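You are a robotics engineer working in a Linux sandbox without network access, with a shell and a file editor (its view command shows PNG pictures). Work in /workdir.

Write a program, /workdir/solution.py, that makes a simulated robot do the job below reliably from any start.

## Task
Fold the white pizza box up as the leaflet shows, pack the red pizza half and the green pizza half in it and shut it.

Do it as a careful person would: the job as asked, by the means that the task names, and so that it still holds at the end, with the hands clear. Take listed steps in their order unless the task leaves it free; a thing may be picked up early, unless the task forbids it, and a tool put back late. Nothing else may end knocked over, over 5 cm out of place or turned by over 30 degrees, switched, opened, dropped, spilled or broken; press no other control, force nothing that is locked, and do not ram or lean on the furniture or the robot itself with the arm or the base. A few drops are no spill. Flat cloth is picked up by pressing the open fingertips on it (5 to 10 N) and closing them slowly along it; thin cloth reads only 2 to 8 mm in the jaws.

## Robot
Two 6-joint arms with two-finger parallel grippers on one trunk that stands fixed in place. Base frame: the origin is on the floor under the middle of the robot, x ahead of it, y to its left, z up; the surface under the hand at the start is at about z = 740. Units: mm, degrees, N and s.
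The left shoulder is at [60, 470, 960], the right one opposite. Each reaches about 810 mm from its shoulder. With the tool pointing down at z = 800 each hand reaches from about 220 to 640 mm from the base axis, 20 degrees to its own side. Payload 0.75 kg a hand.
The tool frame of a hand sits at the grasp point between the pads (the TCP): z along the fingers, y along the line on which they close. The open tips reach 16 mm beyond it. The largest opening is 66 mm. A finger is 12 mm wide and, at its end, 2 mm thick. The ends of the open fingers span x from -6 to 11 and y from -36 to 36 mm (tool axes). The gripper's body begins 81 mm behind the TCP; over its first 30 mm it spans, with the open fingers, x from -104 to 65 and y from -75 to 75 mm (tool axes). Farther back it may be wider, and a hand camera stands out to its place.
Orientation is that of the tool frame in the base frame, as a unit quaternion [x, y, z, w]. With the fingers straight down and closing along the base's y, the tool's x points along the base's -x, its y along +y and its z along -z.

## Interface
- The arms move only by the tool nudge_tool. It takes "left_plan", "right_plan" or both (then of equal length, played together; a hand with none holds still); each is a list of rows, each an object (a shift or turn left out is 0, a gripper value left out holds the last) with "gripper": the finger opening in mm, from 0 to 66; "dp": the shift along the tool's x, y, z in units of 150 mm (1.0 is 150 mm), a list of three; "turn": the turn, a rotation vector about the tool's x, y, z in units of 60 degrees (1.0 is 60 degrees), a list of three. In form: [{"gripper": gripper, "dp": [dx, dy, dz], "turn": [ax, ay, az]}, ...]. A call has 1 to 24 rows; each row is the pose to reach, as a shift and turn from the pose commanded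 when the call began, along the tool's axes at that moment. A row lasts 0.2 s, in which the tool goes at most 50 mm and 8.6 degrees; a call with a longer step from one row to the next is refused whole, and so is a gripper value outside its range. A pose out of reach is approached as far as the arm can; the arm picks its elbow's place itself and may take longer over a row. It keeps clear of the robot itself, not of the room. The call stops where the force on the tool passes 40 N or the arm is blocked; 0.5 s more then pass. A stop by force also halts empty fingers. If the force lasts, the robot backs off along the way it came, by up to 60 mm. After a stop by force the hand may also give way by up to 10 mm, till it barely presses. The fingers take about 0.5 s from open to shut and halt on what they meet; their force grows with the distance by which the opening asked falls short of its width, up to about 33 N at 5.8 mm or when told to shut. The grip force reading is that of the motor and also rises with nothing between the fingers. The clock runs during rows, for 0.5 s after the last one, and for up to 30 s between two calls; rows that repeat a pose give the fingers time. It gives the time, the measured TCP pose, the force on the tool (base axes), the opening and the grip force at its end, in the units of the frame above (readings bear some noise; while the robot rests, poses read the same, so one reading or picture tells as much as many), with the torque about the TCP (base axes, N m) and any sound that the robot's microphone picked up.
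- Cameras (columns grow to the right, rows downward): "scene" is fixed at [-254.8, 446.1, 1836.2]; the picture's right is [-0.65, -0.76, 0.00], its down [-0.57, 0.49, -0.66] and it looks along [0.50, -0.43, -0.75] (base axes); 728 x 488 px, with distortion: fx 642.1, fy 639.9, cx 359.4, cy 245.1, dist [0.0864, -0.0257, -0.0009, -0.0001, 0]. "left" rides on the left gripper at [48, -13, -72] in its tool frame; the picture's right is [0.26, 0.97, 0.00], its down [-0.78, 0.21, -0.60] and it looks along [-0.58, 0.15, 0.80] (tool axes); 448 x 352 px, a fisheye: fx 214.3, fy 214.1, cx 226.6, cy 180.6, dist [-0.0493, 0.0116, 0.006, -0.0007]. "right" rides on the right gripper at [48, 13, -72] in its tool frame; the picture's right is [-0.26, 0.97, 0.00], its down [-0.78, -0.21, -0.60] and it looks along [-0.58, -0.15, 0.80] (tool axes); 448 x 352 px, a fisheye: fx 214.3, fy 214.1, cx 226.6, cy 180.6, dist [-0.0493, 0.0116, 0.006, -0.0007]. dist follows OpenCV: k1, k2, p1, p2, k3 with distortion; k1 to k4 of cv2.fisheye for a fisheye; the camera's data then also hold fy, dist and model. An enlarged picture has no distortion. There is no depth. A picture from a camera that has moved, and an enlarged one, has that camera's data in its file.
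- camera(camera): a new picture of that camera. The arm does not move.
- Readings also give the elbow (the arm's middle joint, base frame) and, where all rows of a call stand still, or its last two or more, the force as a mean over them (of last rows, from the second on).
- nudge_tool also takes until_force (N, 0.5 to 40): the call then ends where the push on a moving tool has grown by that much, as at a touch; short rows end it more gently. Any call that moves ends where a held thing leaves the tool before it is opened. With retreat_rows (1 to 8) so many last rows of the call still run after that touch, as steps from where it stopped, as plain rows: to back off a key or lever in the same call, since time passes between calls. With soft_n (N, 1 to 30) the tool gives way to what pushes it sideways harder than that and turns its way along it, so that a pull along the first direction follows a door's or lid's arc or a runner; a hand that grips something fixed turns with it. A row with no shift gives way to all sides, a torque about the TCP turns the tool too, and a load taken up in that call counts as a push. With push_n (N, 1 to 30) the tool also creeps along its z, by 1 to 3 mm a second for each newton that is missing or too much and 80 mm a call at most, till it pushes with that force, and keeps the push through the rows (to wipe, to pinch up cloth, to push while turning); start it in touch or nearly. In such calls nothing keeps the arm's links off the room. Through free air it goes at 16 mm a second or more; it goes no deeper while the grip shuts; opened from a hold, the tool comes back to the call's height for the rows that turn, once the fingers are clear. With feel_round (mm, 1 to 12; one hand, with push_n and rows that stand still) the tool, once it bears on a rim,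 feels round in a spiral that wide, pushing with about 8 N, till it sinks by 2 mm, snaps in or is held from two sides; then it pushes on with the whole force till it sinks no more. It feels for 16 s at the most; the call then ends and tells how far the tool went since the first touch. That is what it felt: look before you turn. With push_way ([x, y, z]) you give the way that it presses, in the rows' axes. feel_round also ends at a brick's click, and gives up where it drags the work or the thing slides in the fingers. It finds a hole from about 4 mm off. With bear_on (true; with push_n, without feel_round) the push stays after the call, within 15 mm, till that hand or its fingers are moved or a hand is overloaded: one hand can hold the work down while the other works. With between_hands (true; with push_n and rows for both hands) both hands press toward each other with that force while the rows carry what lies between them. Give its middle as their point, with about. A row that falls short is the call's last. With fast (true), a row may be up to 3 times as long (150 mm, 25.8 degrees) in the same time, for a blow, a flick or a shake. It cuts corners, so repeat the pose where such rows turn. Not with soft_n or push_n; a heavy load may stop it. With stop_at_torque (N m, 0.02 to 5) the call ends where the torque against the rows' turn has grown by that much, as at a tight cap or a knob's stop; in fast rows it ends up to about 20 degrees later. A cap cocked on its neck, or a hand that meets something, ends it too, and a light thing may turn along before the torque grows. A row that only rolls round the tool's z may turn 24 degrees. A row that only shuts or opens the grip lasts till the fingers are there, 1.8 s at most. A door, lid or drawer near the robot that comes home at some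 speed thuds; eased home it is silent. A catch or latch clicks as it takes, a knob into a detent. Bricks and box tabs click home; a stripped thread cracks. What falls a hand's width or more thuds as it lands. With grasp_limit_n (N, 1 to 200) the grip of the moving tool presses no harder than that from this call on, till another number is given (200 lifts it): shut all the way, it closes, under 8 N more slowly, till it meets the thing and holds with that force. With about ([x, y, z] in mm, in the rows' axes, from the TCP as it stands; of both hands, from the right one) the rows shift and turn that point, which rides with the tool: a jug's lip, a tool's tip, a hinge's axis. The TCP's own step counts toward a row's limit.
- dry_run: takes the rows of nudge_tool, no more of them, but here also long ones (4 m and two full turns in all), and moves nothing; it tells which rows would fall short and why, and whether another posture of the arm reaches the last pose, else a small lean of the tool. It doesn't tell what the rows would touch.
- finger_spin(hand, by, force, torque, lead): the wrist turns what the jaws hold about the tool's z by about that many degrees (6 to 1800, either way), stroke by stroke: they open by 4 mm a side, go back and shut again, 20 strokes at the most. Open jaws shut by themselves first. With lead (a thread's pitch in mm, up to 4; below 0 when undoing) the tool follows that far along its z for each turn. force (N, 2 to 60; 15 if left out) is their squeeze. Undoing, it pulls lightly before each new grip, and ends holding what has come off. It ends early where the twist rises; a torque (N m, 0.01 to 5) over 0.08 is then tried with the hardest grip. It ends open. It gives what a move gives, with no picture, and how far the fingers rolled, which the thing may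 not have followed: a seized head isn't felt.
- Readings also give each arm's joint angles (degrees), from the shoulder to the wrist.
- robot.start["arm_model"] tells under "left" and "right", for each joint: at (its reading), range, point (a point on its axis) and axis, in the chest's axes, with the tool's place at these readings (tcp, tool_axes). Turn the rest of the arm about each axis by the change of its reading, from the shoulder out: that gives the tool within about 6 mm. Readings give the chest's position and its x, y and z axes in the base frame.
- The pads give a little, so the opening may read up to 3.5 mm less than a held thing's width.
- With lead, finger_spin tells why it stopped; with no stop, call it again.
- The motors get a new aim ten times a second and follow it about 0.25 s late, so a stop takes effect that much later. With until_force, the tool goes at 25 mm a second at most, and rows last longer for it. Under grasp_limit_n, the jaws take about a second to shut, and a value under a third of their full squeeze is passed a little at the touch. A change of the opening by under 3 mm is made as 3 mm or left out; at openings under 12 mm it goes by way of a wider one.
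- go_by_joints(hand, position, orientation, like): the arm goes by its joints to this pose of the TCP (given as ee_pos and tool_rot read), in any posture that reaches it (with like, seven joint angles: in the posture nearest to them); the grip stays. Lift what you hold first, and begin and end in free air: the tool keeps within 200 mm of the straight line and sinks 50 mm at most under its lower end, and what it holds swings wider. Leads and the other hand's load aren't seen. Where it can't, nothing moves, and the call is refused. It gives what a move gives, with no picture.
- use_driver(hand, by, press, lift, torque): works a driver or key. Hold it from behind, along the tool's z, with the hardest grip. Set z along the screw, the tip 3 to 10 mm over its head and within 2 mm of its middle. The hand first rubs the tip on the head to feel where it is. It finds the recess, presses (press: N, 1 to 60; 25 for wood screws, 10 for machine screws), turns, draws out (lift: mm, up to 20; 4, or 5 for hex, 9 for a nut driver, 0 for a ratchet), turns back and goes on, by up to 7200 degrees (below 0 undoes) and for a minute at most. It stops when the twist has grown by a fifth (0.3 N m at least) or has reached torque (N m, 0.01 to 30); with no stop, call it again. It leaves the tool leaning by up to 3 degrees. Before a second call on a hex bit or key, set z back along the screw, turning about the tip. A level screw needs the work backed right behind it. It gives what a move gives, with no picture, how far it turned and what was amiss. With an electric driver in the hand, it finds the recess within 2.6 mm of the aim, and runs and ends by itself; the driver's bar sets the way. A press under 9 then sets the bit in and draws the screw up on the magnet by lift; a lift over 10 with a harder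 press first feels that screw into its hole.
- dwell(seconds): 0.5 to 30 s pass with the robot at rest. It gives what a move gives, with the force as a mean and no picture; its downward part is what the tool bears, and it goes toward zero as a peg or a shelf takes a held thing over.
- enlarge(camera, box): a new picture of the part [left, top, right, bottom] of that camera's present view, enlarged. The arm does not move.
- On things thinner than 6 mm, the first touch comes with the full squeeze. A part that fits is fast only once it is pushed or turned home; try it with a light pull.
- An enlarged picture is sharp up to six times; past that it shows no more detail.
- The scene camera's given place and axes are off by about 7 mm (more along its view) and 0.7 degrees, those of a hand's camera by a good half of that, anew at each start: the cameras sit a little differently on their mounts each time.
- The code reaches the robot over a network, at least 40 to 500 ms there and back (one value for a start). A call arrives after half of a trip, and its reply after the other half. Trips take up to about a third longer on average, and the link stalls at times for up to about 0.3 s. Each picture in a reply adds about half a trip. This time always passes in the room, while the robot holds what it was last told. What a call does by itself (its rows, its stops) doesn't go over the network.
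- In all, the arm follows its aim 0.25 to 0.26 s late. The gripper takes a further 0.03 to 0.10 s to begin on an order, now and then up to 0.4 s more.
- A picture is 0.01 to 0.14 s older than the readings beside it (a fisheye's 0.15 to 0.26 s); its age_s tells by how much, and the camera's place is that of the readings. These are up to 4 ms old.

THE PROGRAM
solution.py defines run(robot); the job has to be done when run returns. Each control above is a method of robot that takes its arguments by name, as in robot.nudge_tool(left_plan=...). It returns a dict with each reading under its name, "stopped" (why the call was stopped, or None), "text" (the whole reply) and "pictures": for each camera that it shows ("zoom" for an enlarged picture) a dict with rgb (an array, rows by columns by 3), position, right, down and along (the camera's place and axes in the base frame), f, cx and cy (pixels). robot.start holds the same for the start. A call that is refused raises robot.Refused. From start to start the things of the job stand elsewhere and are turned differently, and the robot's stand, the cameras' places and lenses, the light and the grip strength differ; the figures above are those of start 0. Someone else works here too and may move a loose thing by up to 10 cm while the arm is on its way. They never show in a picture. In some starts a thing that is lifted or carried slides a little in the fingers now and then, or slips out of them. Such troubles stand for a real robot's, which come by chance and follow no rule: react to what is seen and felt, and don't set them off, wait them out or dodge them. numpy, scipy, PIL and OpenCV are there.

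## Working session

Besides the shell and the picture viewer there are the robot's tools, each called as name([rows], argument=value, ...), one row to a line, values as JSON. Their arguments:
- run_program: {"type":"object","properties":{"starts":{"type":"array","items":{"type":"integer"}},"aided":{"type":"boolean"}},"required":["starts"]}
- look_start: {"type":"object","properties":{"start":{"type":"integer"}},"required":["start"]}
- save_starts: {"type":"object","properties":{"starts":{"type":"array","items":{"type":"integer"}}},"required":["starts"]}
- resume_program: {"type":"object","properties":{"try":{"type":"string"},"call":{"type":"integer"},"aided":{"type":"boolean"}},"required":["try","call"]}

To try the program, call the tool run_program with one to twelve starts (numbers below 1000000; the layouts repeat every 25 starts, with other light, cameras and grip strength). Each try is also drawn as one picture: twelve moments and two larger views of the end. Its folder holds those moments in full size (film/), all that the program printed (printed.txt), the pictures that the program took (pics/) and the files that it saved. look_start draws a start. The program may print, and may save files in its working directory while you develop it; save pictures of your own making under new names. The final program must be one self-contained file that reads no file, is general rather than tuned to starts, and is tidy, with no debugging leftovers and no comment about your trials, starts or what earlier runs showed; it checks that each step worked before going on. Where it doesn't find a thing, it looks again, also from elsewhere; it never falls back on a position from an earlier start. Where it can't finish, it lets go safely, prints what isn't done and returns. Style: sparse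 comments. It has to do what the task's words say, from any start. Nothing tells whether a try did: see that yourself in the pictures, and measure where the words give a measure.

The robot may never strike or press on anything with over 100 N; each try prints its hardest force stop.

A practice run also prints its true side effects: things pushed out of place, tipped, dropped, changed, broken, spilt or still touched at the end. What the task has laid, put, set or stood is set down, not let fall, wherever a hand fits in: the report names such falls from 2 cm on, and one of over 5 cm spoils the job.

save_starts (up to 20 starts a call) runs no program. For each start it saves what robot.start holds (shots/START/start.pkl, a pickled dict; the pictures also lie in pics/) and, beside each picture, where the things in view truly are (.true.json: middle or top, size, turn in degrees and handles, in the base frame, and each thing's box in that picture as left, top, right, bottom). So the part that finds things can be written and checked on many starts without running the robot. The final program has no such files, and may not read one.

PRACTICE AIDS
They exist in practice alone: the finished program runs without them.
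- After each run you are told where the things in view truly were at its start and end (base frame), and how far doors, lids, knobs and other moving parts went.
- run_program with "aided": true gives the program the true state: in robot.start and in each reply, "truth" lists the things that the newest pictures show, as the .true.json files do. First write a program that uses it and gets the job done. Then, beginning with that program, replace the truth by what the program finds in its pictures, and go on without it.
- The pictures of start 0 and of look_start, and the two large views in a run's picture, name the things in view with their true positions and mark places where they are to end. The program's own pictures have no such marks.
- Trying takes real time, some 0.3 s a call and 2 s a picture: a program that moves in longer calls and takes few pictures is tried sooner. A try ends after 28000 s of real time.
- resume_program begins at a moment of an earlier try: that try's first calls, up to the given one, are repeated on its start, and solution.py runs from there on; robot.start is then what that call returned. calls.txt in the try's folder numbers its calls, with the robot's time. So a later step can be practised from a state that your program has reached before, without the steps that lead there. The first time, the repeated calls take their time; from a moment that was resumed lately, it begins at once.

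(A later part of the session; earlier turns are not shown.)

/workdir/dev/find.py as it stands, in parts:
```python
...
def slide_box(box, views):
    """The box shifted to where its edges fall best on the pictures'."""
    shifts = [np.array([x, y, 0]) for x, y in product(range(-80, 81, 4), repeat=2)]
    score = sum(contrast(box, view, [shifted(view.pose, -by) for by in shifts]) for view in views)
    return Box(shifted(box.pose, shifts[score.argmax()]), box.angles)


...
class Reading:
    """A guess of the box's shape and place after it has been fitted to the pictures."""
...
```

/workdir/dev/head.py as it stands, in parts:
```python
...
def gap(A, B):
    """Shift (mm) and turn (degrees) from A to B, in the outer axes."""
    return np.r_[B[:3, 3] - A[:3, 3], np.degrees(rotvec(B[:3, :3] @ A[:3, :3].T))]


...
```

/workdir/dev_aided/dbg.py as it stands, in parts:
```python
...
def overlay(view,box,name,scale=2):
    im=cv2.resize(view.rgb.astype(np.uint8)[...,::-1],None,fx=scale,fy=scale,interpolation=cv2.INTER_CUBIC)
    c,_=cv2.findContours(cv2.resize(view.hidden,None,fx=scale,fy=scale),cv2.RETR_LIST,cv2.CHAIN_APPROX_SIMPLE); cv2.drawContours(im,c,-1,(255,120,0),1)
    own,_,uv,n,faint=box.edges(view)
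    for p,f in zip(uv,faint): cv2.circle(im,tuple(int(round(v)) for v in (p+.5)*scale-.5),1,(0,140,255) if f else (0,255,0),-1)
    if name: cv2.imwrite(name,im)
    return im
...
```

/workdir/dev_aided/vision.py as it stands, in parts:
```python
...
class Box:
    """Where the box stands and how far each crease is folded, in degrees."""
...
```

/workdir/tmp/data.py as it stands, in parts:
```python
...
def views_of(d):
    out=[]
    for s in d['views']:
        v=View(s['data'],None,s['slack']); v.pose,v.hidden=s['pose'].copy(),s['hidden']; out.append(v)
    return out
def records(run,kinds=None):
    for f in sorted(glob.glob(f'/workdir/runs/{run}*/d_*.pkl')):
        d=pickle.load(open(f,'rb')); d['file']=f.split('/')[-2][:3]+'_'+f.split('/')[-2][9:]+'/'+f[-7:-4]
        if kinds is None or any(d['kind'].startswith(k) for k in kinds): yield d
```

```bash
cd /workdir && cat dev/lab.py dev/dbg.py mk tmp/log.py tmp/data.py tmp/show.py
```

```text
TRACE=(); PEEK=None; STOP=None; QUIET=True
import traceback,time
LOG=[]; JOB=[]; TRUTH={}; SHOTS=[]
def true_box(job):
    if not TRUTH: return None
    job.tbox=truth_box(list(TRUTH.values()),job.tbox)
    return Box(job.gauge@job.tbox.pose,job.tbox.angles)
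def true_halves(job):
    return {n:job.gauge@pose(np.array(x['centre'])-8*UP,rot(UP*np.radians(x['yaw']))) for n in ('red','green') if (x:=TRUTH.get(n+' pizza half'))}
_hand_view=hand_view
def hand_view(bot,arm,*a,**k):
    v=_hand_view(bot,arm,*a,**k); SHOTS.append(dict(data=dict(v.data),pose=v.pose.copy(),hidden=v.hidden,slack=v.slack,q=arm.q,hand=arm.hand,true=arm.true)); return v
def state(job):
    return dict(box=(job.box.pose.copy(),dict(job.box.angles)),halves={n:h.pose for n,h in job.halves.items()},board=job.board,locked=job.locked,tries=dict(job.tries),heard=job.bot.heard)
def record(job,kind,before,**more):
    t=true_box(job); job.count+=1
    pickle.dump(dict(kind=kind,views=SHOTS[:],before=before,after=state(job),truth=t and (t.pose,t.angles),halves=true_halves(job),clock=job.bot.clock,**more),open('d_%03d.pkl'%job.count,'wb'))
    SHOTS.clear(); return t
def save(job,name):
    pickle.dump(dict(clock=job.bot.clock,calls=job.bot.calls,arms={h:a.__dict__ for h,a in job.bot.arms.items()},gauge=job.gauge,tbox=(job.tbox.pose,job.tbox.angles),count=job.count,**state(job)),open(f'ck_{name}.pkl','wb'))
def where():
    return '<'.join(f'{f.name}:{f.lineno}' for f in traceback.extract_stack()[::-1] if f.filename=='solution.py' and f.name not in('where','call','reach','work','move','play','step','do','run','<genexpr>'))[:50]
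_play=Robot.play
def play(self,rows,grip,options):
    try: _play(self,rows,grip,options)
    finally: note(self,rows)
def note(self,rows):
    if not LOG: return
    LOG[-1]['arms']={a.hand:dict(q=a.q,aimq=a.solve(a.aim,a.q)[0],sag=a.sag(a.q)-a.bias,bias=a.bias,tip=a.tip,goal=apply(a.goal,TIP),push=a.push,force=a.force,width=a.width,true=a.true) for a in rows}
    LOG[-1]['box']=JOB[0].box.pose; LOG[-1]['frame']=JOB[0].gauge[:3,3]
Robot.play=play
def dump(): pickle.dump(LOG,open('log.pkl','wb'))
_call=Robot.call
def call(self,name,**k):
    self.calls=getattr(self,'calls',0)+1; job=JOB[0]
    r=_call(self,name,**k); self.clock=r.get('clock',getattr(self,'clock',0))
    if r.get('stopped'): print('   stop',self.calls,where(),r['stopped'][11:66])
    LOG.append(dict(n=self.calls,name=name,now=job.now,where=where(),text=r['text'],rows=max([len(v) for n,v in k.items() if n[-4:]=='plan'] or [0])))
    if r.get('truth'):
        for x in r['truth']: TRUTH[x['name']]=x
        t=truth_box(r['truth'],job.tbox); LOG[-1]['truth']=(job.gauge@t.pose,{k:t.angles[k] for k in t.known if k!='base'}); LOG[-1]['halves']=true_halves(job)
    if r.get('heard') and (job.now not in('front','top') or 'click' not in str(r['heard'])): print('   heard:',r['heard'],where())
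    if job.now in TRACE and name=='nudge_tool':
        if PEEK:
            self.calls+=1; self.last=_call(self,'camera',camera=PEEK)
            print('     ',*[f"{x['name'][:3]} {apply(inv(job.box.pose)@job.gauge,np.array(x['centre']))} {x['yaw']:.0f} t{x['tilt']:.0f}" for x in self.last['truth'] if 'half' in x['name'] and 'goal' not in x['name']],end='')
        self.frame=job.gauge[:3,3]; h=self.heard; tell(self,job.box,'   +'); self.heard=h
    return r
Robot.call=call
def show(box,prev,name=''):
    return ' '.join(f'{n if n!=name else ""}={v:.0f}' for n,v in box.angles.items() if abs(v-prev[n])>(0 if n==name else 6))
def errors(job,t,name):
    if not t: return ''
    e=gap(t.pose,job.box.pose)[[0,1,5]]; out=[f'{e}'] if abs(e).max()>3 else []
    out+=[f'{n}:{t.angles[n]:.0f}>{v:.0f}' for n,v in job.box.angles.items() if abs(v-t.angles[n])>(3 if n==name else 7)]
    for n,T in true_halves(job).items():
        if n in job.halves and not job.tries['lid'] and abs(e:=gap(T,job.halves[n].pose)).max()>5: out.append(f'{n}{e.round()}')
    return ' !'+' '.join(out) if out else ''
_read=read_box; SHARES=[]
def read_box(*a):
    r=_read(*a); SHARES.append(r.share); return r
_step=Job.step
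def step(job,name,action,expected,worked):
    job.now=name; before=state(job); SHARES.clear()
    try: _step(job,name,action,expected,worked)
    finally:
        t=record(job,name,before,expected=(expected.pose,expected.angles),worked=worked); moved=gap(expected.pose,job.box.pose)[[0,1,5]]
        print(job.count,name,show(job.box,before['box'][1],name),*([moved.round()] if abs(moved).max()>(8 if name=='place' else 4) else []),*[f's{s:.2f}' for s in SHARES if s<.6],
              *([gap(job.box.pose,h.pose)[[0,1,5]].round() for h in job.halves.values() if h.pose[0,3]<450 or not h.packed(job.box) and h.name==name] if name in('red','green','aside') else []),
              *(['c%d'%job.bot.heard.count('click')] if name in('front','top') else []),errors(job,t,name),end='; ',flush=True)
        save(job,job.count); dump()
    if name==STOP: raise SystemExit
Job.step=step
def recorded(f,kind):
    def wrapped(job,*a,**k):
        before=state(job); held=SHOTS[:]; SHOTS.clear()
        try: return f(job,*a,**k)
        finally: record(job,kind+' '+job.now,before); SHOTS[:]=held
    return wrapped
Job.confirm=recorded(Job.confirm,'confirm'); Job.sight=recorded(Job.sight,'sight')
_calibrate=calibrate
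def calibrate(bot,box):
    job=JOB[0]; first=box.pose.copy(); record(job,'survey',state(job)); ok=_calibrate(bot,box); record(job,'cal',state(job))
    if TRUTH: job.gauge=box.pose@inv(job.tbox.pose); print('first',gap(job.tbox.pose,first)[[0,1,5]].round(),'gauge',gap(job.tbox.pose,box.pose)[[0,1,5]].round(),end=' ')
    if not ok: print('CAL BAD')
    return ok
_survey=Job.survey
def survey(job):
    JOB[:]=[job]; job.count=0; job.now=''; job.tbox=Box(np.eye(4)); job.gauge=np.eye(4)
    if STATE:
        s=pickle.loads(base64.b64decode(STATE)); bot=job.bot
        for h,a in bot.arms.items(): a.__dict__=s['arms'][h]
        bot.calls,bot.clock,bot.heard,bot.astray=s['calls'],s['clock'],s['heard'],False
        job.box,job.tbox,job.gauge,job.count,job.board,job.locked=Box(*s['box']),Box(*s['tbox']),s['gauge'],s['count'],s['board'],s['locked']
        job.halves={n:Half(n,T) for n,T in s['halves'].items()}; job.tries=Counter(s['tries'])
        return
    _survey(job); record(job,'start',state(job)); save(job,job.count); H=true_halves(job); e=''
    if len(H)==2: r,g=(T[:3,3] for T in H.values()); d=unit(r-g); e='(%.0f)'%((r[0]+g[0])/2-58*abs(d[1])-90*abs(d[0]))
    print('box %.0f %.0f %.0f near %.0f board %.0f'%(*job.box.pose[:2,3],heading(job.box.pose),job.near_room(),job.board),e)
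Job.survey=survey
_arm=Arm.__init__
def arm_init(self,hand,start):
    if not STATE: _arm(self,hand,start)
Arm.__init__=arm_init
_run=run
def run(robot):
    try: _run(robot)
    except SystemExit: pass
    finally: dump()


import pickle
np.set_printoptions(precision=1, suppress=True, linewidth=220)
SHORT={'lid':'lid','right lid wing':'wingR','left lid wing':'wingL','inner wall':'inner','wall top':'top','lid flap':'flap','front wall':'front','back wall':'back','right back ear':'bearR','left back ear':'bearL','right front ear':'fearR','left front ear':'fearL','left side':'sideL','right side':'sideR'}
def truth_box(tr,box=None):
    box=box.copy() if box else Box(np.eye(4)); box.known=[]
    for x in tr or []:
        if x['name']=='white pizza box':
            box.pose=planar(*x['centre'][:2],x['yaw']-180); box.tilt=x['tilt']; box.z=x['centre'][2]; box.known.append('base')
        elif x['name'][16:] in SHORT and 'now' in x: box.angles[SHORT[x['name'][16:]]]=x['now']; box.known.append(SHORT[x['name'][16:]])
    return box
def overlay(view,box,name,scale=2):
    im=cv2.resize(view.rgb.astype(np.uint8)[...,::-1],None,fx=scale,fy=scale,interpolation=cv2.INTER_CUBIC)
    c,_=cv2.findContours(cv2.resize(view.hidden,None,fx=scale,fy=scale),cv2.RETR_LIST,cv2.CHAIN_APPROX_SIMPLE); cv2.drawContours(im,c,-1,(255,120,0),1)
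    own,_,uv,n,faint=box.edges(view)
    for p,f in zip(uv,faint): cv2.circle(im,tuple(int(round(v)) for v in (p+.5)*scale-.5),1,(0,140,255) if f else (0,255,0),-1)
    if name: cv2.imwrite(name,im)
    return im
import base64
STATE=None
def tell(bot,box,label='',look=None):
    r=bot.call('camera',camera=look) if look else bot.last
    t=truth_box(r.get('truth'),box)
    rel=inv(box.pose)@shifted(t.pose,getattr(bot,'frame',0))
    print(label,'| box',rel[:2,3],'%.0f'%np.degrees(np.arctan2(rel[1,0],rel[0,0])),*(['tilt',t.tilt,'z',t.z] if getattr(t,'tilt',0) else []),' '.join(f'{n}={t.angles[n]:.1f}' for n in HINGES if n in t.known and abs(t.angles[n])>.9 and (abs(t.angles[n]-box.angles[n])>.6 or label[:1]=='!')),
          *([f'| {a.hand[0]} {apply(inv(box.pose),a.tip)} F{(box.pose[:3,:3].T@a.force).round()} w{a.width:.0f}' for a in bot.arms.values()] if label[-1:]=='+' else []),bot.heard)
    bot.heard=''
    return t
from scipy.optimize import nnls
def hull_gap(A,B):
    if (np.maximum(A.min(0)-B.max(0),B.min(0)-A.max(0))>60).any(): return 60.
    D=(A[:,None]-B).reshape(-1,3)
    w,r=nnls(np.vstack([D.T,np.full(len(D),1e3)]),np.r_[0,0,0,1e3])
    return float(np.linalg.norm(D.T@w/w.sum()))
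PARTS=['f+','f-','rail','cam','body','dummy']
def hands_gap(TL,wl,TR,wr):
    return min((hull_gap(apply(TL,a),apply(TR,b)),PARTS[i],PARTS[j]) for i,a in enumerate(hand_parts(wl,1)) for j,b in enumerate(hand_parts(wr,-1)))
PLATFORM=block((-200,182),(-700,700),(790,835))
def slabs(box):
    P=box.panels()
    return {n:apply(P[n],[(x,y,z) for x,y in PANELS[n][3] for z in (-1.5,1.5)]) for n in NAMES}
def surround(T,w,side,box=None,fingers=False):
    """Smallest gap of the hand's body to platform, table and (if given) box panels."""
    out=[]
    for i,h in enumerate(hand_parts(w,side)):
        h=apply(T,h); out.append((hull_gap(h,PLATFORM),PARTS[i],'platform'))
        if i>1 or h[:,2].min()<TABLE-3: out.append((h[:,2].min()-TABLE,PARTS[i],'table'))
        if box and (i>1 or fingers): out+=[(hull_gap(h,s),PARTS[i],n) for n,s in slabs(box).items()]
    return min(out)
#!/usr/bin/env python3
"""mk [@run/ck] [final] [NAME=value ...]: builds solution.py (with the dev harness unless 'final')"""
import sys,base64,py_compile,glob,pickle
args=sys.argv[1:]; ck=[a[1:] for a in args if a[0]=='@']
parts='head model arm vision find pizza cal eyes hands pack job'.split()+([] if 'final' in args else ['dbg','lab'])
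text=''.join(open(f'/workdir/dev/{n}.py').read() for n in parts)+''.join('\n'+a for a in args if '=' in a)
if ck:
    run,name=ck[0].split('/')
    f=glob.glob(f'/workdir/runs/{run}*/ck_{name}.pkl')[0]; raw=open(f,'rb').read()
    text+=f"\nSTATE='{base64.b64encode(raw).decode()}'\n"
    s=pickle.loads(raw); d=f.rsplit('/',1)[0]
    calls=[l.split() for l in open(d+'/calls.txt')]
    print(d.split('/')[-1],'call',s['calls'],'clock',s['clock'],[c for c in calls if c and c[0]==str(s['calls'])])
open('/workdir/solution.py','w').write(text); py_compile.compile('/workdir/solution.py')
"""log.py RUN [step ...]: the moves of a run, tips in the box frame"""
import sys,pickle,glob,re,numpy as np
np.set_printoptions(precision=1,suppress=True,linewidth=250)
L=pickle.load(open(glob.glob(f'/workdir/runs/{sys.argv[1]}*/log.pkl')[0],'rb'))
args=sys.argv[2:]; rng=[a for a in args if re.match(r'\d+-\d+',a)]; steps=[a for a in args if a not in rng and a[0]!='-']
lo,hi=map(int,rng[0].split('-')) if rng else (0,1e9)
prev={}
for e in L:
    if e['name']!='nudge_tool' or (steps and e['now'] not in steps) or not lo<=e['n']<=hi: continue
    s=f"{e['n']} {e['where'].split('<')[0]:14}"
    for h,a in e.get('arms',{}).items():
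        if '-'+('r' if h=='left' else 'l') in args: continue
        R,p=e['box'][:3,:3],e['box'][:3,3]
        f=lambda v:' '.join('%.0f'%x for x in v)
        s+=f" | {h[0]} tip {f((a['tip']-p)@R)} err {f((a['tip']-a['goal'])@R)} P {f(a['push']@R)} F {f(a['force']@R)} w{a['width']:.0f}"
        if '-q' in args: s+=f" q5 {a['q'][4]:.0f} lag {a['aimq']-a['q']-a['sag']}"
    if 'truth' in e and 'box' in e:
        T,A=e['truth']; d=(T[:3,3]-e['box'][:3,3])@e['box'][:3,:3]; ch={k:v for k,v in A.items() if abs(v-prev.get(k,v))>1.5}; prev.update({k:v for k,v in A.items() if k in ch or k not in prev})
        s+=' || %.0f %.0f '%tuple(d[:2])+' '.join(f'{k}={v:.0f}' for k,v in ch.items())
    extra=[l for l in e['text'].split('\n') if not re.match(r'(clock|left_|right_|chest|left joints|right joints)',l)]
    print(s,*[x[:400 if '-t' in args else 60] for x in extra])
"""Offline access to recorded looks."""
import sys,pickle,glob,time,types
g={}; exec(compile(''.join(open(f'/workdir/dev/{n}.py').read() for n in 'head model arm vision find pizza cal eyes hands pack job dbg'.split()),'sol','exec'),g); globals().update({k:v for k,v in g.items() if k[:2]!='__'})
def views_of(d):
    out=[]
    for s in d['views']:
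        v=View(s['data'],None,s['slack']); v.pose,v.hidden=s['pose'].copy(),s['hidden']; out.append(v)
    return out
def records(run,kinds=None):
    for f in sorted(glob.glob(f'/workdir/runs/{run}*/d_*.pkl')):
        d=pickle.load(open(f,'rb')); d['file']=f.split('/')[-2][:3]+'_'+f.split('/')[-2][9:]+'/'+f[-7:-4]
        if kinds is None or any(d['kind'].startswith(k) for k in kinds): yield d
import sys; sys.path.insert(0,'/workdir/tmp')
from data import *
run,ns=sys.argv[1],[int(a) for a in sys.argv[2:] if a.isdigit()]
ims=[]
for d in records(run):
    if int(d['file'][-3:]) in ns:
        for v in views_of(d):
            im=overlay(v,Box(*d['truth']),None,1) if '-o' in sys.argv else np.ascontiguousarray(v.rgb.astype(np.uint8)[...,::-1])
            cv2.putText(im,d['file'][-3:]+d['kind'],(5,15),0,.5,(0,255,255),1); ims.append(im)
while len(ims)%4: ims.append(ims[0]*0)
cv2.imwrite('/workdir/tmp/m.png',np.vstack([np.hstack(ims[i:i+4]) for i in range(0,len(ims),4)]))
```

```bash
cd /workdir && ls runs | tail -8; for r in 067_start210 067_start203 067_start219 067_start213; do echo == $r; python3 tmp/log.py $r front -l | head -22 | cut -c1-170; done
```

```text
063_start103
064_start103
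066_start206
066_start219
067_start203
067_start210
067_start213
067_start219
== 067_start210
229 hover:997      | l tip 4 135 73 err -1 0 -2 P 0 0 0 F 1 -1 4 w66 || 1 -1 
232 pin:1130       || 1 -1 
233 pin:1130       || 1 -1 
234 pin:1130       || 1 -1 
235 pin:1130       || 1 -1 
236 pin:1132       || 2 -1 
237 pin:1133       | l tip 3 136 18 err -1 0 -1 P 0 0 0 F 1 -1 2 w66 || 2 -1 
238 pin:1133       | l tip 5 134 18 err 1 -1 -1 P 0 0 0 F 3 -3 -2 w66 || 2 -1 
239 pin:1133       | l tip 3 135 17 err -1 0 -1 P 0 0 0 F 1 -2 -5 w66 || 2 -1 
240 pin:1133       | l tip 3 137 18 err -2 1 -1 P 0 0 0 F -0 1 -5 w66 || 2 -1 
242 scoop:1157     | l tip 4 136 19 err -0 0 0 P 0 0 0 F -0 -1 -4 w66 || 2 -1 
243 scoop:1158     | l tip -2 130 2 err -7 -0 -4 P -0 -16 -7 F -0 12 -3 w66 || 2 -1 
244 scoop:1166     | l tip 2 122 31 err -2 -4 4 P -0 -16 2 F -3 13 -3 w66 || 3 -2 inner=14 top=15 front=4
245 scoop:1173     | l tip 4 142 31 err -1 0 -0 P 0 0 0 F 6 -7 -4 w66 || 3 -2 inner=0 top=-0 front=0
246 roll_front:1434 | l tip 5 175 31 err 2 3 -0 P 0 0 0 F 1 -1 3 w0 || 4 -2 
247 roll_front:1435 | l tip 4 176 3 err -0 3 -0 P 0 0 0 F -4 3 4 w0 || 4 -2 
248 roll_front:1435 | l tip 3 174 2 err -0 2 -2 P 0 0 0 F -4 3 3 w0 || 4 -2 
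249 roll_front:1435 | l tip 4 173 5 err 0 0 1 P 0 0 0 F 2 1 -5 w0 || 4 -2 
250 roll_front:1436 | l tip -4 68 74 err -4 -3 -0 P -0 -2 0 F -5 7 2 w0 || 4 -2 bearL=87
251 roll_front:1438 | l tip -4 70 72 err -4 -5 -1 P 0 -3 0 F 6 -7 -3 w11 || 4 -2 bearL=86
252 roll_front:1438 | l tip -3 75 70 err -3 -5 0 P 0 -3 0 F 6 -6 -4 w22 || 4 -2 
253 roll_front:1438 | l tip -3 81 68 err -3 -5 0 P 0 -3 0 F 5 -7 -3 w33 || 4 -2 
== 067_start203
250 hover:997      | l tip 5 135 75 err 1 -0 -0 P 0 0 0 F 2 0 3 w66 || 2 0 
253 pin:1130       || 2 0 
254 pin:1132       || 4 0 sideL=91
255 pin:1133       | l tip 5 134 18 err 1 -1 -1 P 0 0 0 F 1 -0 3 w66 || 4 0 
256 pin:1133       | l tip 4 136 17 err -1 1 -1 P 0 0 0 F 3 -3 -5 w66 || 4 0 
257 pin:1133       | l tip 5 135 18 err 0 -1 -1 P 0 0 0 F 6 -6 -4 w66 || 5 1 
258 pin:1133       | l tip 5 136 18 err -0 0 -0 P 0 0 0 F 5 -6 -4 w66 || 5 1 
260 scoop:1157     | l tip 4 136 19 err -0 0 -0 P 0 0 0 F 5 -6 -4 w66 || 5 1 
261 scoop:1158     | l tip -1 131 4 err -6 1 -4 P 0 -16 -8 F 1 9 -4 w66 || 4 1 
262 scoop:1166     | l tip 3 121 33 err -2 -5 6 P 0 -16 1 F -2 11 -2 w66 || 6 -1 inner=15 top=17 front=3 bearL=90
263 scoop:1173     | l tip 5 143 35 err 1 1 1 P 0 0 0 F 6 -6 -4 w66 || 6 -1 inner=-0 top=2 front=-0
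264 roll_front:1434 | l tip 5 175 32 err 2 2 1 P 0 0 0 F 1 -1 3 w0 || 6 -1 
265 roll_front:1435 | l tip 3 175 4 err -0 2 1 P 0 0 0 F -4 2 5 w0 || 6 -1 
266 roll_front:1435 | l tip 4 174 4 err 1 1 0 P 0 0 0 F -4 2 4 w0 || 6 -1 
267 roll_front:1435 | l tip 4 172 4 err 1 -0 0 P 0 0 0 F -0 1 1 w0 || 6 -1 
268 roll_front:1436 | l tip -3 69 75 err -3 -2 1 P -0 -2 0 F -5 5 2 w0 || 6 -1 
269 roll_front:1438 | l tip -4 73 72 err -4 -3 -0 P 0 -3 0 F 6 -7 -3 w11 || 6 -1 
270 roll_front:1438 | l tip -2 78 71 err -2 -3 1 P 0 -3 0 F 5 -6 -3 w22 || 6 -1 
271 roll_front:1438 | l tip -3 82 69 err -3 -3 1 P 0 -3 0 F 6 -6 -3 w33 || 6 -1 
272 roll_front:1438 | l tip -3 87 66 err -3 -4 0 P 0 -3 0 F 5 -6 -4 w44 || 6 -1 
273 roll_front:1438 | l tip -3 92 64 err -3 -4 -0 P 0 -3 0 F 6 -6 -4 w55 || 6 -1 
274 roll_front:1438 | l tip -3 97 62 err -3 -4 0 P 0 -3 0 F 6 -6 -4 w66 || 6 -1 
== 067_start219
268 hover:997      | l tip 3 136 73 err -2 1 -2 P 0 0 0 F 1 -0 3 w66 || 1 1 
271 pin:1130       || 1 1 
272 pin:1130       || 1 1 
273 pin:1132       || 1 1 
274 pin:1133       | l tip 4 137 16 err -1 1 -3 P 0 0 0 F 1 -1 3 w66 || 1 1 
275 pin:1133       | l tip 4 137 17 err -0 2 -2 P 0 0 0 F 0 1 -4 w66 || 1 1 
276 pin:1133       | l tip 4 136 18 err -0 0 -1 P 0 0 0 F -0 1 -5 w66 || 1 1 
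277 pin:1133       | l tip 5 135 19 err 0 -0 -0 P 0 0 0 F 6 -4 -5 w66 || 1 1 
279 scoop:1157     | l tip 4 135 19 err -0 -0 0 P 0 0 0 F 6 -6 -4 w66 || 1 1 
280 scoop:1158     | l tip 1 131 4 err -4 1 -2 P -0 -16 -7 F -3 15 -2 w66 || 1 1 
281 scoop:1166     | l tip 4 122 32 err -1 -4 6 P -0 -16 2 F -3 14 -2 w66 || 3 -0 inner=15 top=16 front=3
282 scoop:1173     | l tip 5 141 33 err 0 -0 -1 P 0 0 0 F 6 -7 -4 w66 || 3 -0 inner=-0 top=3 front=-0
283 roll_front:1434 | l tip 4 173 32 err 1 0 0 P 0 0 0 F 2 -1 3 w0 || 3 -0 
284 roll_front:1435 | l tip 5 174 4 err 1 1 1 P 0 0 0 F -4 3 4 w0 || 3 -0 
285 roll_front:1435 | l tip 5 173 4 err 1 0 0 P 0 0 0 F -1 1 3 w0 || 3 -0 
286 roll_front:1436 | l tip -3 69 75 err -3 -1 0 P -0 -2 0 F -4 6 2 w0 || 3 -1 
287 roll_front:1438 | l tip -4 71 74 err -4 -4 1 P 0 -3 0 F 5 -7 -3 w11 || 3 -1 
288 roll_front:1438 | l tip -4 76 71 err -4 -4 1 P 0 -3 0 F 5 -6 -5 w22 || 3 -1 
289 roll_front:1438 | l tip -4 81 69 err -4 -5 1 P 0 -3 0 F 6 -6 -2 w33 || 3 -1 
290 roll_front:1438 | l tip -3 87 67 err -3 -4 1 P 0 -3 0 F 5 -6 -3 w44 || 3 -1 
291 roll_front:1438 | l tip -3 91 65 err -3 -5 2 P 0 -3 0 F 5 -5 -3 w55 || 3 -1 
292 roll_front:1438 | l tip -2 96 63 err -2 -5 1 P 0 -3 0 F 5 -5 -3 w66 || 3 -1 
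== 067_start213
251 hover:997      | l tip 2 134 74 err -2 -2 -1 P 0 0 0 F 1 -1 2 w66 || 0 0 
254 pin:1130       || 0 0 
255 pin:1130       || 0 0 
256 pin:1130       || 0 0 
257 pin:1130       || 0 0 
258 pin:1132       || 0 0 
259 pin:1133       | l tip 4 134 19 err -0 -2 0 P 0 0 0 F 1 -1 3 w66 || 0 0 
260 pin:1133       | l tip 4 135 18 err -1 -1 -1 P 0 0 0 F 2 -4 -1 w66 || 0 0 
261 pin:1133       | l tip 4 135 18 err -0 0 -1 P 0 0 0 F 5 -6 -4 w66 || 0 0 
263 scoop:1157     | l tip 4 135 18 err -0 -0 -1 P 0 0 0 F 5 -6 -4 w66 || 0 0 
264 scoop:1158     | l tip 1 132 4 err -4 1 -2 P -0 -16 -7 F -3 16 -1 w66 || 0 0 
265 scoop:1166     | l tip 2 124 30 err -3 -2 4 P -0 -16 2 F -2 14 -2 w66 || 0 0 inner=15 top=16 front=2
266 scoop:1166     | l tip 2 116 40 err -3 -7 7 P -0 -16 2 F -5 14 1 w66 || 1 0 inner=20 top=30 front=-0
267 scoop:1173     | l tip 4 141 40 err -0 -1 -1 P 0 0 0 F 4 -7 -5 w66 || 1 0 inner=6 top=10
268 roll_front:1434 | l tip 4 172 30 err 0 -0 -2 P 0 0 0 F 1 -1 3 w0 || 1 0 
269 roll_front:1435 | l tip 2 174 1 err -1 1 -3 P 0 0 0 F -7 5 11 w0 || 1 0 
270 roll_front:1435 | l tip 3 173 2 err -0 0 -1 P 0 0 0 F -1 -0 -4 w0 || 1 0 
271 roll_front:1436 | l tip -1 72 76 err -1 1 2 P -0 -2 0 F -4 9 2 w0 || 1 0 inner=13 top=21 front=77
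272 roll_front:1438 | l tip -2 73 75 err -2 -2 2 P 0 -3 0 F 6 -5 -3 w11 || 1 0 top=19 front=82
273 roll_front:1438 | l tip -3 79 70 err -3 -2 0 P 0 -3 0 F 5 -6 -3 w22 || 1 0 inner=11
274 roll_front:1438 | l tip -3 83 70 err -3 -2 2 P 0 -3 0 F 5 -6 -3 w33 || 1 0 
275 roll_front:1438 | l tip -3 89 66 err -3 -2 0 P 0 -3 0 F 5 -4 -2 w44 || 1 0 top=17
```

```bash
cd /workdir && python3 tmp/log.py 067_start219 wingR | head -34 | cut -c1-210; echo; python3 tmp/log.py 067_start213 wingR -r| grep -E "scoop|turn_up" | cut -c1-150;  echo; python3 tmp/log.py 067_start203 wingR -r| grep -E "scoop|turn_up" | cut -c1-150
```

```text
428 hover:997      | l tip 39 -173 76 err 2 1 1 P 0 0 0 F -12 13 2 w0 | r tip -83 -177 74 err -2 1 -1 P 0 0 0 F 0 0 4 w66 || 2 -0 
431 pin:1130       | l tip 39 -173 17 err 2 1 1 P 0 0 0 F -1 1 3 w0 || 2 -0 
432 pin:1130       | l tip 39 -173 15 err 1 1 -1 P 0 0 0 F -9 11 3 w0 || 2 -0 
433 pin:1130       | l tip 38 -173 15 err 1 2 -1 P 0 0 0 F 1 1 -2 w0 || 2 -0 
434 pin:1130       | l tip 38 -173 15 err 1 1 -1 P 0 0 0 F -1 2 -2 w0 || 2 -0 
435 pin:1132       | l tip 38 -174 5 err 1 -0 -1 P 0 0 -20 F 7 -7 25 w0 || 2 -0 
436 pin:1133       | r tip -82 -178 17 err -0 -1 -2 P 0 0 0 F 0 2 3 w66 || 2 -0 
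437 pin:1133       | r tip -82 -179 17 err -1 -2 -2 P 0 0 0 F 1 4 -5 w66 || 2 -0 
438 pin:1133       | r tip -81 -179 18 err 0 -1 -1 P 0 0 0 F 4 4 -5 w66 || 2 -0 
439 pin:1133       | r tip -82 -177 20 err -0 1 0 P 0 0 0 F 5 6 -5 w66 || 2 -0 
441 scoop:1157     | r tip -80 -179 16 err 0 -1 -0 P 0 0 0 F -4 -5 3 w66 || 2 -0 
442 scoop:1158     | r tip -70 -182 5 err 5 -4 0 P 16 -0 -7 F -12 -2 -0 w66 | l tip 38 -174 4 err 1 0 -1 P -8 0 -20 F 7 4 27 w0 || 2 -0 
443 scoop:1166     | r tip -67 -181 19 err 5 -4 -0 P 16 -0 2 F -12 -3 -7 w66 | l tip 39 -174 5 err 2 -0 -1 P -8 0 -20 F 8 1 23 w0 || 3 -0 wingR=23
444 scoop:1166     | r tip -63 -181 26 err 6 -3 2 P 16 -0 2 F -13 -5 -4 w66 | l tip 39 -174 5 err 2 -0 -1 P -8 0 -20 F 10 -1 20 w0 || 3 -0 wingR=35
445 scoop:1173     | r tip -86 -176 29 err -0 1 1 P 0 0 0 F 5 7 -6 w66 | l tip 39 -176 5 err 2 -1 -0 P 0 0 -20 F 4 -5 17 w0 || 3 -0 wingR=13
446 turn_up:1187   | r tip -79 -186 16 err 2 1 3 P 0 0 0 F 1 1 3 w66 || 3 -0 
447 turn_up:1187   | r tip -81 -187 13 err 1 1 1 P 0 0 0 F 1 1 3 w66 || 3 -0 
448 turn_up:1189   | r tip -67 -192 6 err 8 -4 1 P 14 0 -3 F -10 -3 -4 w66 | l tip 40 -175 5 err 3 -0 -0 P -7 -0 -20 F -4 12 26 w0 || 3 -1 
449 turn_up:1190   | r tip -59 -191 24 err -8 -3 -6 P 4 0 1 F -8 -2 -6 w66 | l tip 40 -175 5 err 3 -1 -0 P -2 -0 -20 F 7 -6 16 w0 || 3 -1 wingR=45
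450 turn_up:1192   | r tip -56 -187 30 err -4 1 -0 P 4 0 1 F -7 -2 -3 w13 | l tip 41 -175 5 err 4 -1 -1 P -2 -0 -20 F 7 -6 17 w0 || 5 -0 wingR=95
451 turn_up:1194   | r tip -54 -186 15 err -11 2 -1 P 2 -0 -4 F -11 -9 10 w13 | l tip 42 -175 5 err 4 -1 -1 P -1 0 -20 F -1 -0 17 w0 || 5 -0 wingR=110
452 turn_up:1199   | r tip -53 -185 13 err -10 2 -3 P 2 -0 -5 F -11 -5 10 w13 | l tip 42 -175 5 err 4 -0 -1 P -1 0 -20 F 11 -11 16 w0 || 5 -0 wingR=114
453 turn_up:1199   | r tip -53 -185 13 err -10 2 -3 P 3 -0 -7 F -12 -6 13 w13 | l tip 41 -175 5 err 4 -0 -1 P -2 0 -20 F 10 -7 15 w0 || 5 -0 
454 turn_up:1199   | r tip -52 -185 13 err -10 2 -3 P 4 -0 -9 F -11 -6 15 w14 | l tip 42 -175 5 err 4 -0 -1 P -2 0 -20 F 7 -5 17 w0 || 5 -0 wingR=116
455 turn_up:1199   | r tip -52 -185 13 err -9 2 -3 P 5 -0 -11 F -11 -6 15 w14 | l tip 42 -175 5 err 4 -1 -1 P -2 0 -20 F -3 7 18 w0 || 5 -0 
456 turn_up:1199   | r tip -52 -185 13 err -9 2 -3 P 6 -0 -13 F -12 -5 18 w14 | l tip 42 -175 5 err 4 -0 -1 P -3 0 -20 F -2 5 17 w0 || 5 -0 
458 turn_up:1202   stopped in row 7 (right hand): the held thing left the tool;
459 turn_up:1202   | r tip -44 -191 62 err -1 -4 -3 P 0 0 0 F -0 -1 -4 w12 | l tip 42 -174 5 err 5 -0 -0 P 0 0 -20 F -5 5 23 w0 || 6 1 wingR=70
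460 release:1139   | l tip 36 -172 11 err -1 3 -6 P 0 0 0 F 12 -13 -6 w0 || 4 3 
461 hover:996      | l tip 35 -172 68 err -2 2 -7 P 0 0 0 F 0 0 -4 w0 | r tip -44 -189 119 err -1 -2 -4 P 0 0 0 F 1 -1 -5 w12 || 4 3 
462 hover:997      | l tip -63 79 217 err 2 -1 2 P 0 0 0 F 5 -5 0 w0 | r tip -66 -169 212 err -1 1 -3 P 0 0 0 F 0 1 -5 w12 || 4 3 
463 withdraw:1008  | l tip -64 80 217 err 1 -0 2 P 0 0 0 F 4 -4 -1 w66 | r tip -65 -169 212 err -1 1 -3 P 0 0 0 F 4 8 -1 w66 || 4 3 
466 withdraw:1013  | l tip -64 79 216 err 1 -1 1 P 0 0 0 F 7 -4 1 w66 | r tip -65 -170 213 err -0 0 -2 P 0 0 0 F 4 7 -0 w66 || 4 3 
469 hover:997      | l tip 37 -176 77 err -0 -1 2 P 0 0 0 F -12 14 0 w0 | r tip -81 -179 73 err -0 -1 -2 P 0 0 0 F -0 -1 2 w66 || 2 1 

362 scoop:1157     | r tip -80 -177 17 err -0 0 0 P 0 0 0 F -0 2 4 w66 || -1 -0 
363 scoop:1158     | r tip -75 -179 5 err 1 -2 1 P 16 0 -7 F -16 -6 5 w66 || -1 -0 
364 scoop:1166     | r tip -71 -178 18 err 1 -1 -1 P 16 0 2 F -13 -2 -7 w66 || 1 -0 wingR=21
365 scoop:1166     | r tip -70 -178 22 err 0 -1 -1 P 16 0 2 F -15 -2 -5 w66 || 1 -0 wingR=28
366 scoop:1166     | r tip -66 -179 29 err 1 -1 1 P 16 0 2 F -14 -4 -2 w66 || 1 -0 wingR=40
367 scoop:1173     | r tip -86 -178 29 err 1 -0 -2 P 0 0 0 F 4 7 -4 w66 || 1 -0 wingR=15
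368 turn_up:1187   | r tip -79 -189 12 err 2 -1 -0 P 0 0 0 F 2 3 3 w66 || 1 -0 
369 turn_up:1187   | r tip -83 -188 10 err -2 -1 -2 P 0 0 0 F 3 1 -4 w66 || 1 -0 
370 turn_up:1187   | r tip -82 -189 11 err -1 -1 -2 P 0 0 0 F -1 -0 -3 w66 || 1 -0 
371 turn_up:1187   | r tip -81 -188 11 err 0 -0 -1 P 0 0 0 F -2 -2 -5 w66 || 1 -0 
372 turn_up:1189   | r tip -72 -189 6 err 4 -2 1 P 14 -0 -3 F -11 -2 -2 w66 || 1 -0 
373 turn_up:1190   | r tip -57 -189 26 err -6 -2 -4 P 4 0 1 F -7 -3 -6 w66 || 1 -0 wingR=56
374 turn_up:1192   | r tip -54 -187 30 err -2 0 0 P 4 0 1 F -6 -3 -5 w13 || -0 -0 wingR=113
375 turn_up:1194   | r tip -43 -188 16 err -0 -0 -0 P 2 -0 -4 F -5 -5 8 w13 || -0 -0 wingR=152
377 turn_up:1202   | r tip -45 -187 65 err -2 1 -1 P 0 0 0 F 1 -2 -4 w12 || -0 -0 wingR=90

435 scoop:1157     | r tip -80 -176 20 err 1 1 2 P 0 0 0 F -0 2 3 w66 || 2 -0 
436 scoop:1157     | r tip -81 -178 17 err -1 -1 -1 P 0 0 0 F -0 -0 2 w66 || 2 -0 
437 scoop:1158     | r tip -74 -179 6 err 1 -2 0 P 16 -0 -7 F -13 -0 0 w66 || 2 -0 
438 scoop:1166     | r tip -72 -179 19 err 0 -1 -2 P 16 0 2 F -13 -2 -8 w66 || 3 -0 wingR=22
439 scoop:1166     | r tip -68 -178 26 err 2 -1 1 P 16 0 2 F -12 -2 -2 w66 || 4 -0 wingR=34
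440 scoop:1173     | r tip -87 -178 26 err -0 -1 -2 P 0 0 0 F 4 5 -5 w66 || 4 -0 wingR=12
441 turn_up:1187   | r tip -81 -186 14 err 0 1 -0 P 0 0 0 F -0 1 4 w66 || 4 -0 
442 turn_up:1189   | r tip -73 -190 7 err 2 -2 1 P 14 0 -3 F -14 -6 -1 w66 || 4 -0 
443 turn_up:1190   | r tip -58 -189 29 err -6 -2 -3 P 4 0 1 F -8 -3 -3 w66 || 4 -0 wingR=57
444 turn_up:1192   | r tip -55 -187 32 err -3 -0 0 P 4 0 1 F -5 -1 -6 w12 || 4 -0 wingR=110
445 turn_up:1194   | r tip -41 -188 17 err 2 -1 -1 P 2 -0 -4 F -5 -3 7 w12 || 4 -0 wingR=154
447 turn_up:1202   | r tip -45 -187 65 err -3 0 -3 P 0 0 0 F 0 -1 -5 w12 || 4 -0 wingR=92Exception ignored on flushing sys.stdout:
BrokenPipeError: [Errno 32] Broken pipe
```

```bash
cd /workdir && cat > tmp/t_conf2.py <<'EOF'
import sys; sys.path.insert(0,'/workdir/tmp')
from data import *
for run in sys.argv[1:]:
  for d in records(run,['confirm']):
    box=Box(*d['before']['box']); views=views_of(d); locked=d['before']['locked']
    r=Reading(box,views,locked); s0=r.share; slid=False
    if r.share<.55:
        r2=Reading(slide_box(box,views),views,locked)
        if r2.score>r.score: r=r2; slid=True
    off=gap(box.pose,r.box.pose)[[0,1,5]]; t=gap(box.pose,d['truth'][0])[[0,1,5]]
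    if r.share<.55 or abs(off).max()>3.5 or r.count<60: print(d['file'],d['kind'],len(views),'share %.2f>%.2f n%d'%(s0,r.share,r.count),'slid'*slid,off,'true',t)
EOF
OMP_NUM_THREADS=1 python3 tmp/t_conf2.py 067 066_start206
```

```text
067_203/042 confirm wingL 1 share 0.48>0.48 n183 slid [ 0.5 -1.4  0.3] true [ 2.5 -0.9 -0.5]
067_203/045 confirm wingR 1 share 0.38>0.38 n200  [ 0.8  0.  -0. ] true [ 1.8 -0.2  0. ]
067_203/051 confirm back 1 share 0.53>0.53 n129  [0.1 0.5 0. ] true [ 2.2 -0.3 -1. ]
067_210/027 confirm front 1 share 0.50>0.50 n82  [ 0.7 -0.3 -0.1] true [ 1.8 -0.9  0.1]
067_210/030 confirm front 1 share 0.45>0.45 n77  [ 0.9  0.  -0.2] true [1.7 0.2 0.6]
067_210/040 confirm wingL 1 share 0.49>0.49 n132 slid [ 0.2 -2.   0.7] true [ 1.7 -2.6  0. ]
067_210/045 confirm wingR 1 share 0.39>0.39 n158  [ 0.1 -0.6  0.1] true [-0.3 -1.2  0.8]
067_213/031 confirm top 1 share 0.53>0.53 n124  [2.1 0.2 0.1] true [ 0.5 -0.3 -0.2]
067_213/036 confirm wingL 1 share 0.50>0.50 n151  [ 0.4 -0.5  0.3] true [-0.6 -0.3  0.6]
067_213/039 confirm wingR 1 share 0.40>0.40 n157  [-0.5  0.5  0.1] true [-1.  -0.4  0.1]
067_219/020 confirm place 1 share 0.73>0.73 n141  [-2.3 -4.6 -0.3] true [ 1.7  0.8 -0.4]
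067_219/044 confirm wingL 1 share 0.47>0.47 n171  [3.6 0.9 0.2] true [1.6 0.3 0.4]
067_219/049 confirm wingR 1 share 0.39>0.40 n183 slid [ 4.6 -1.7 -0.1] true [ 1.9 -0.1 -0.2]
067_219/052 confirm wingR 1 share 0.21>0.21 n154  [ 4.8 -1.2 -0.3] true [ 2.   0.6 -0.3]
067_219/055 confirm wingR 1 share 0.26>0.26 n164  [ 4.6 -1.8 -0.1] true [ 2.5  1.1 -0.2]
067_219/060 confirm wingR 1 share 0.21>0.21 n170  [ 4.6 -1.9 -0.2] true [ 1.6  0.1 -0.2]
067_219/063 confirm wingR 1 share 0.23>0.23 n165  [ 4.8 -1.  -0.3] true [ 2.4  0.9 -0.1]
067_219/066 confirm wingR 1 share 0.20>0.20 n176  [ 4.6 -1.2 -0.2] true [ 1.8  0.5 -0. ]
066_206/034 confirm wingL 1 share 0.51>0.51 n146  [ 0.5 -0.2  0.2] true [ 0.3  0.6 -0.3]
066_206/037 confirm wingR 1 share 0.39>0.39 n163  [-0.4  0.6  0.1] true [-0.4 -0.  -0.1]
066_206/043 confirm back 1 share 0.48>0.48 n156  [-0.9 -0.2  0.1] true [-0.3  0.1  0.3]
```

```bash
cd /workdir && cat > tmp/show2.py <<'EOF'
import sys; sys.path.insert(0,'/workdir/tmp')
from data import *
ims=[]
for a in sys.argv[1:]:
    run,n=a.split('/')
    for d in records(run):
        if int(d['file'][-3:])==int(n):
            for v in views_of(d):
                im=overlay(v,Box(*d['before']['box']),None,2); cv2.putText(im,a+d['kind'],(5,15),0,.6,(0,255,255),1); ims.append(im)
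while len(ims)%2: ims.append(ims[0]*0)
cv2.imwrite('/workdir/tmp/m.png',np.vstack([np.hstack(ims[i:i+2]) for i in range(0,len(ims),2)]))
EOF
python3 tmp/show2.py 067_start219/49 067_start219/52 067_start213/39 067_start210/30
```

```text
(no output)
```

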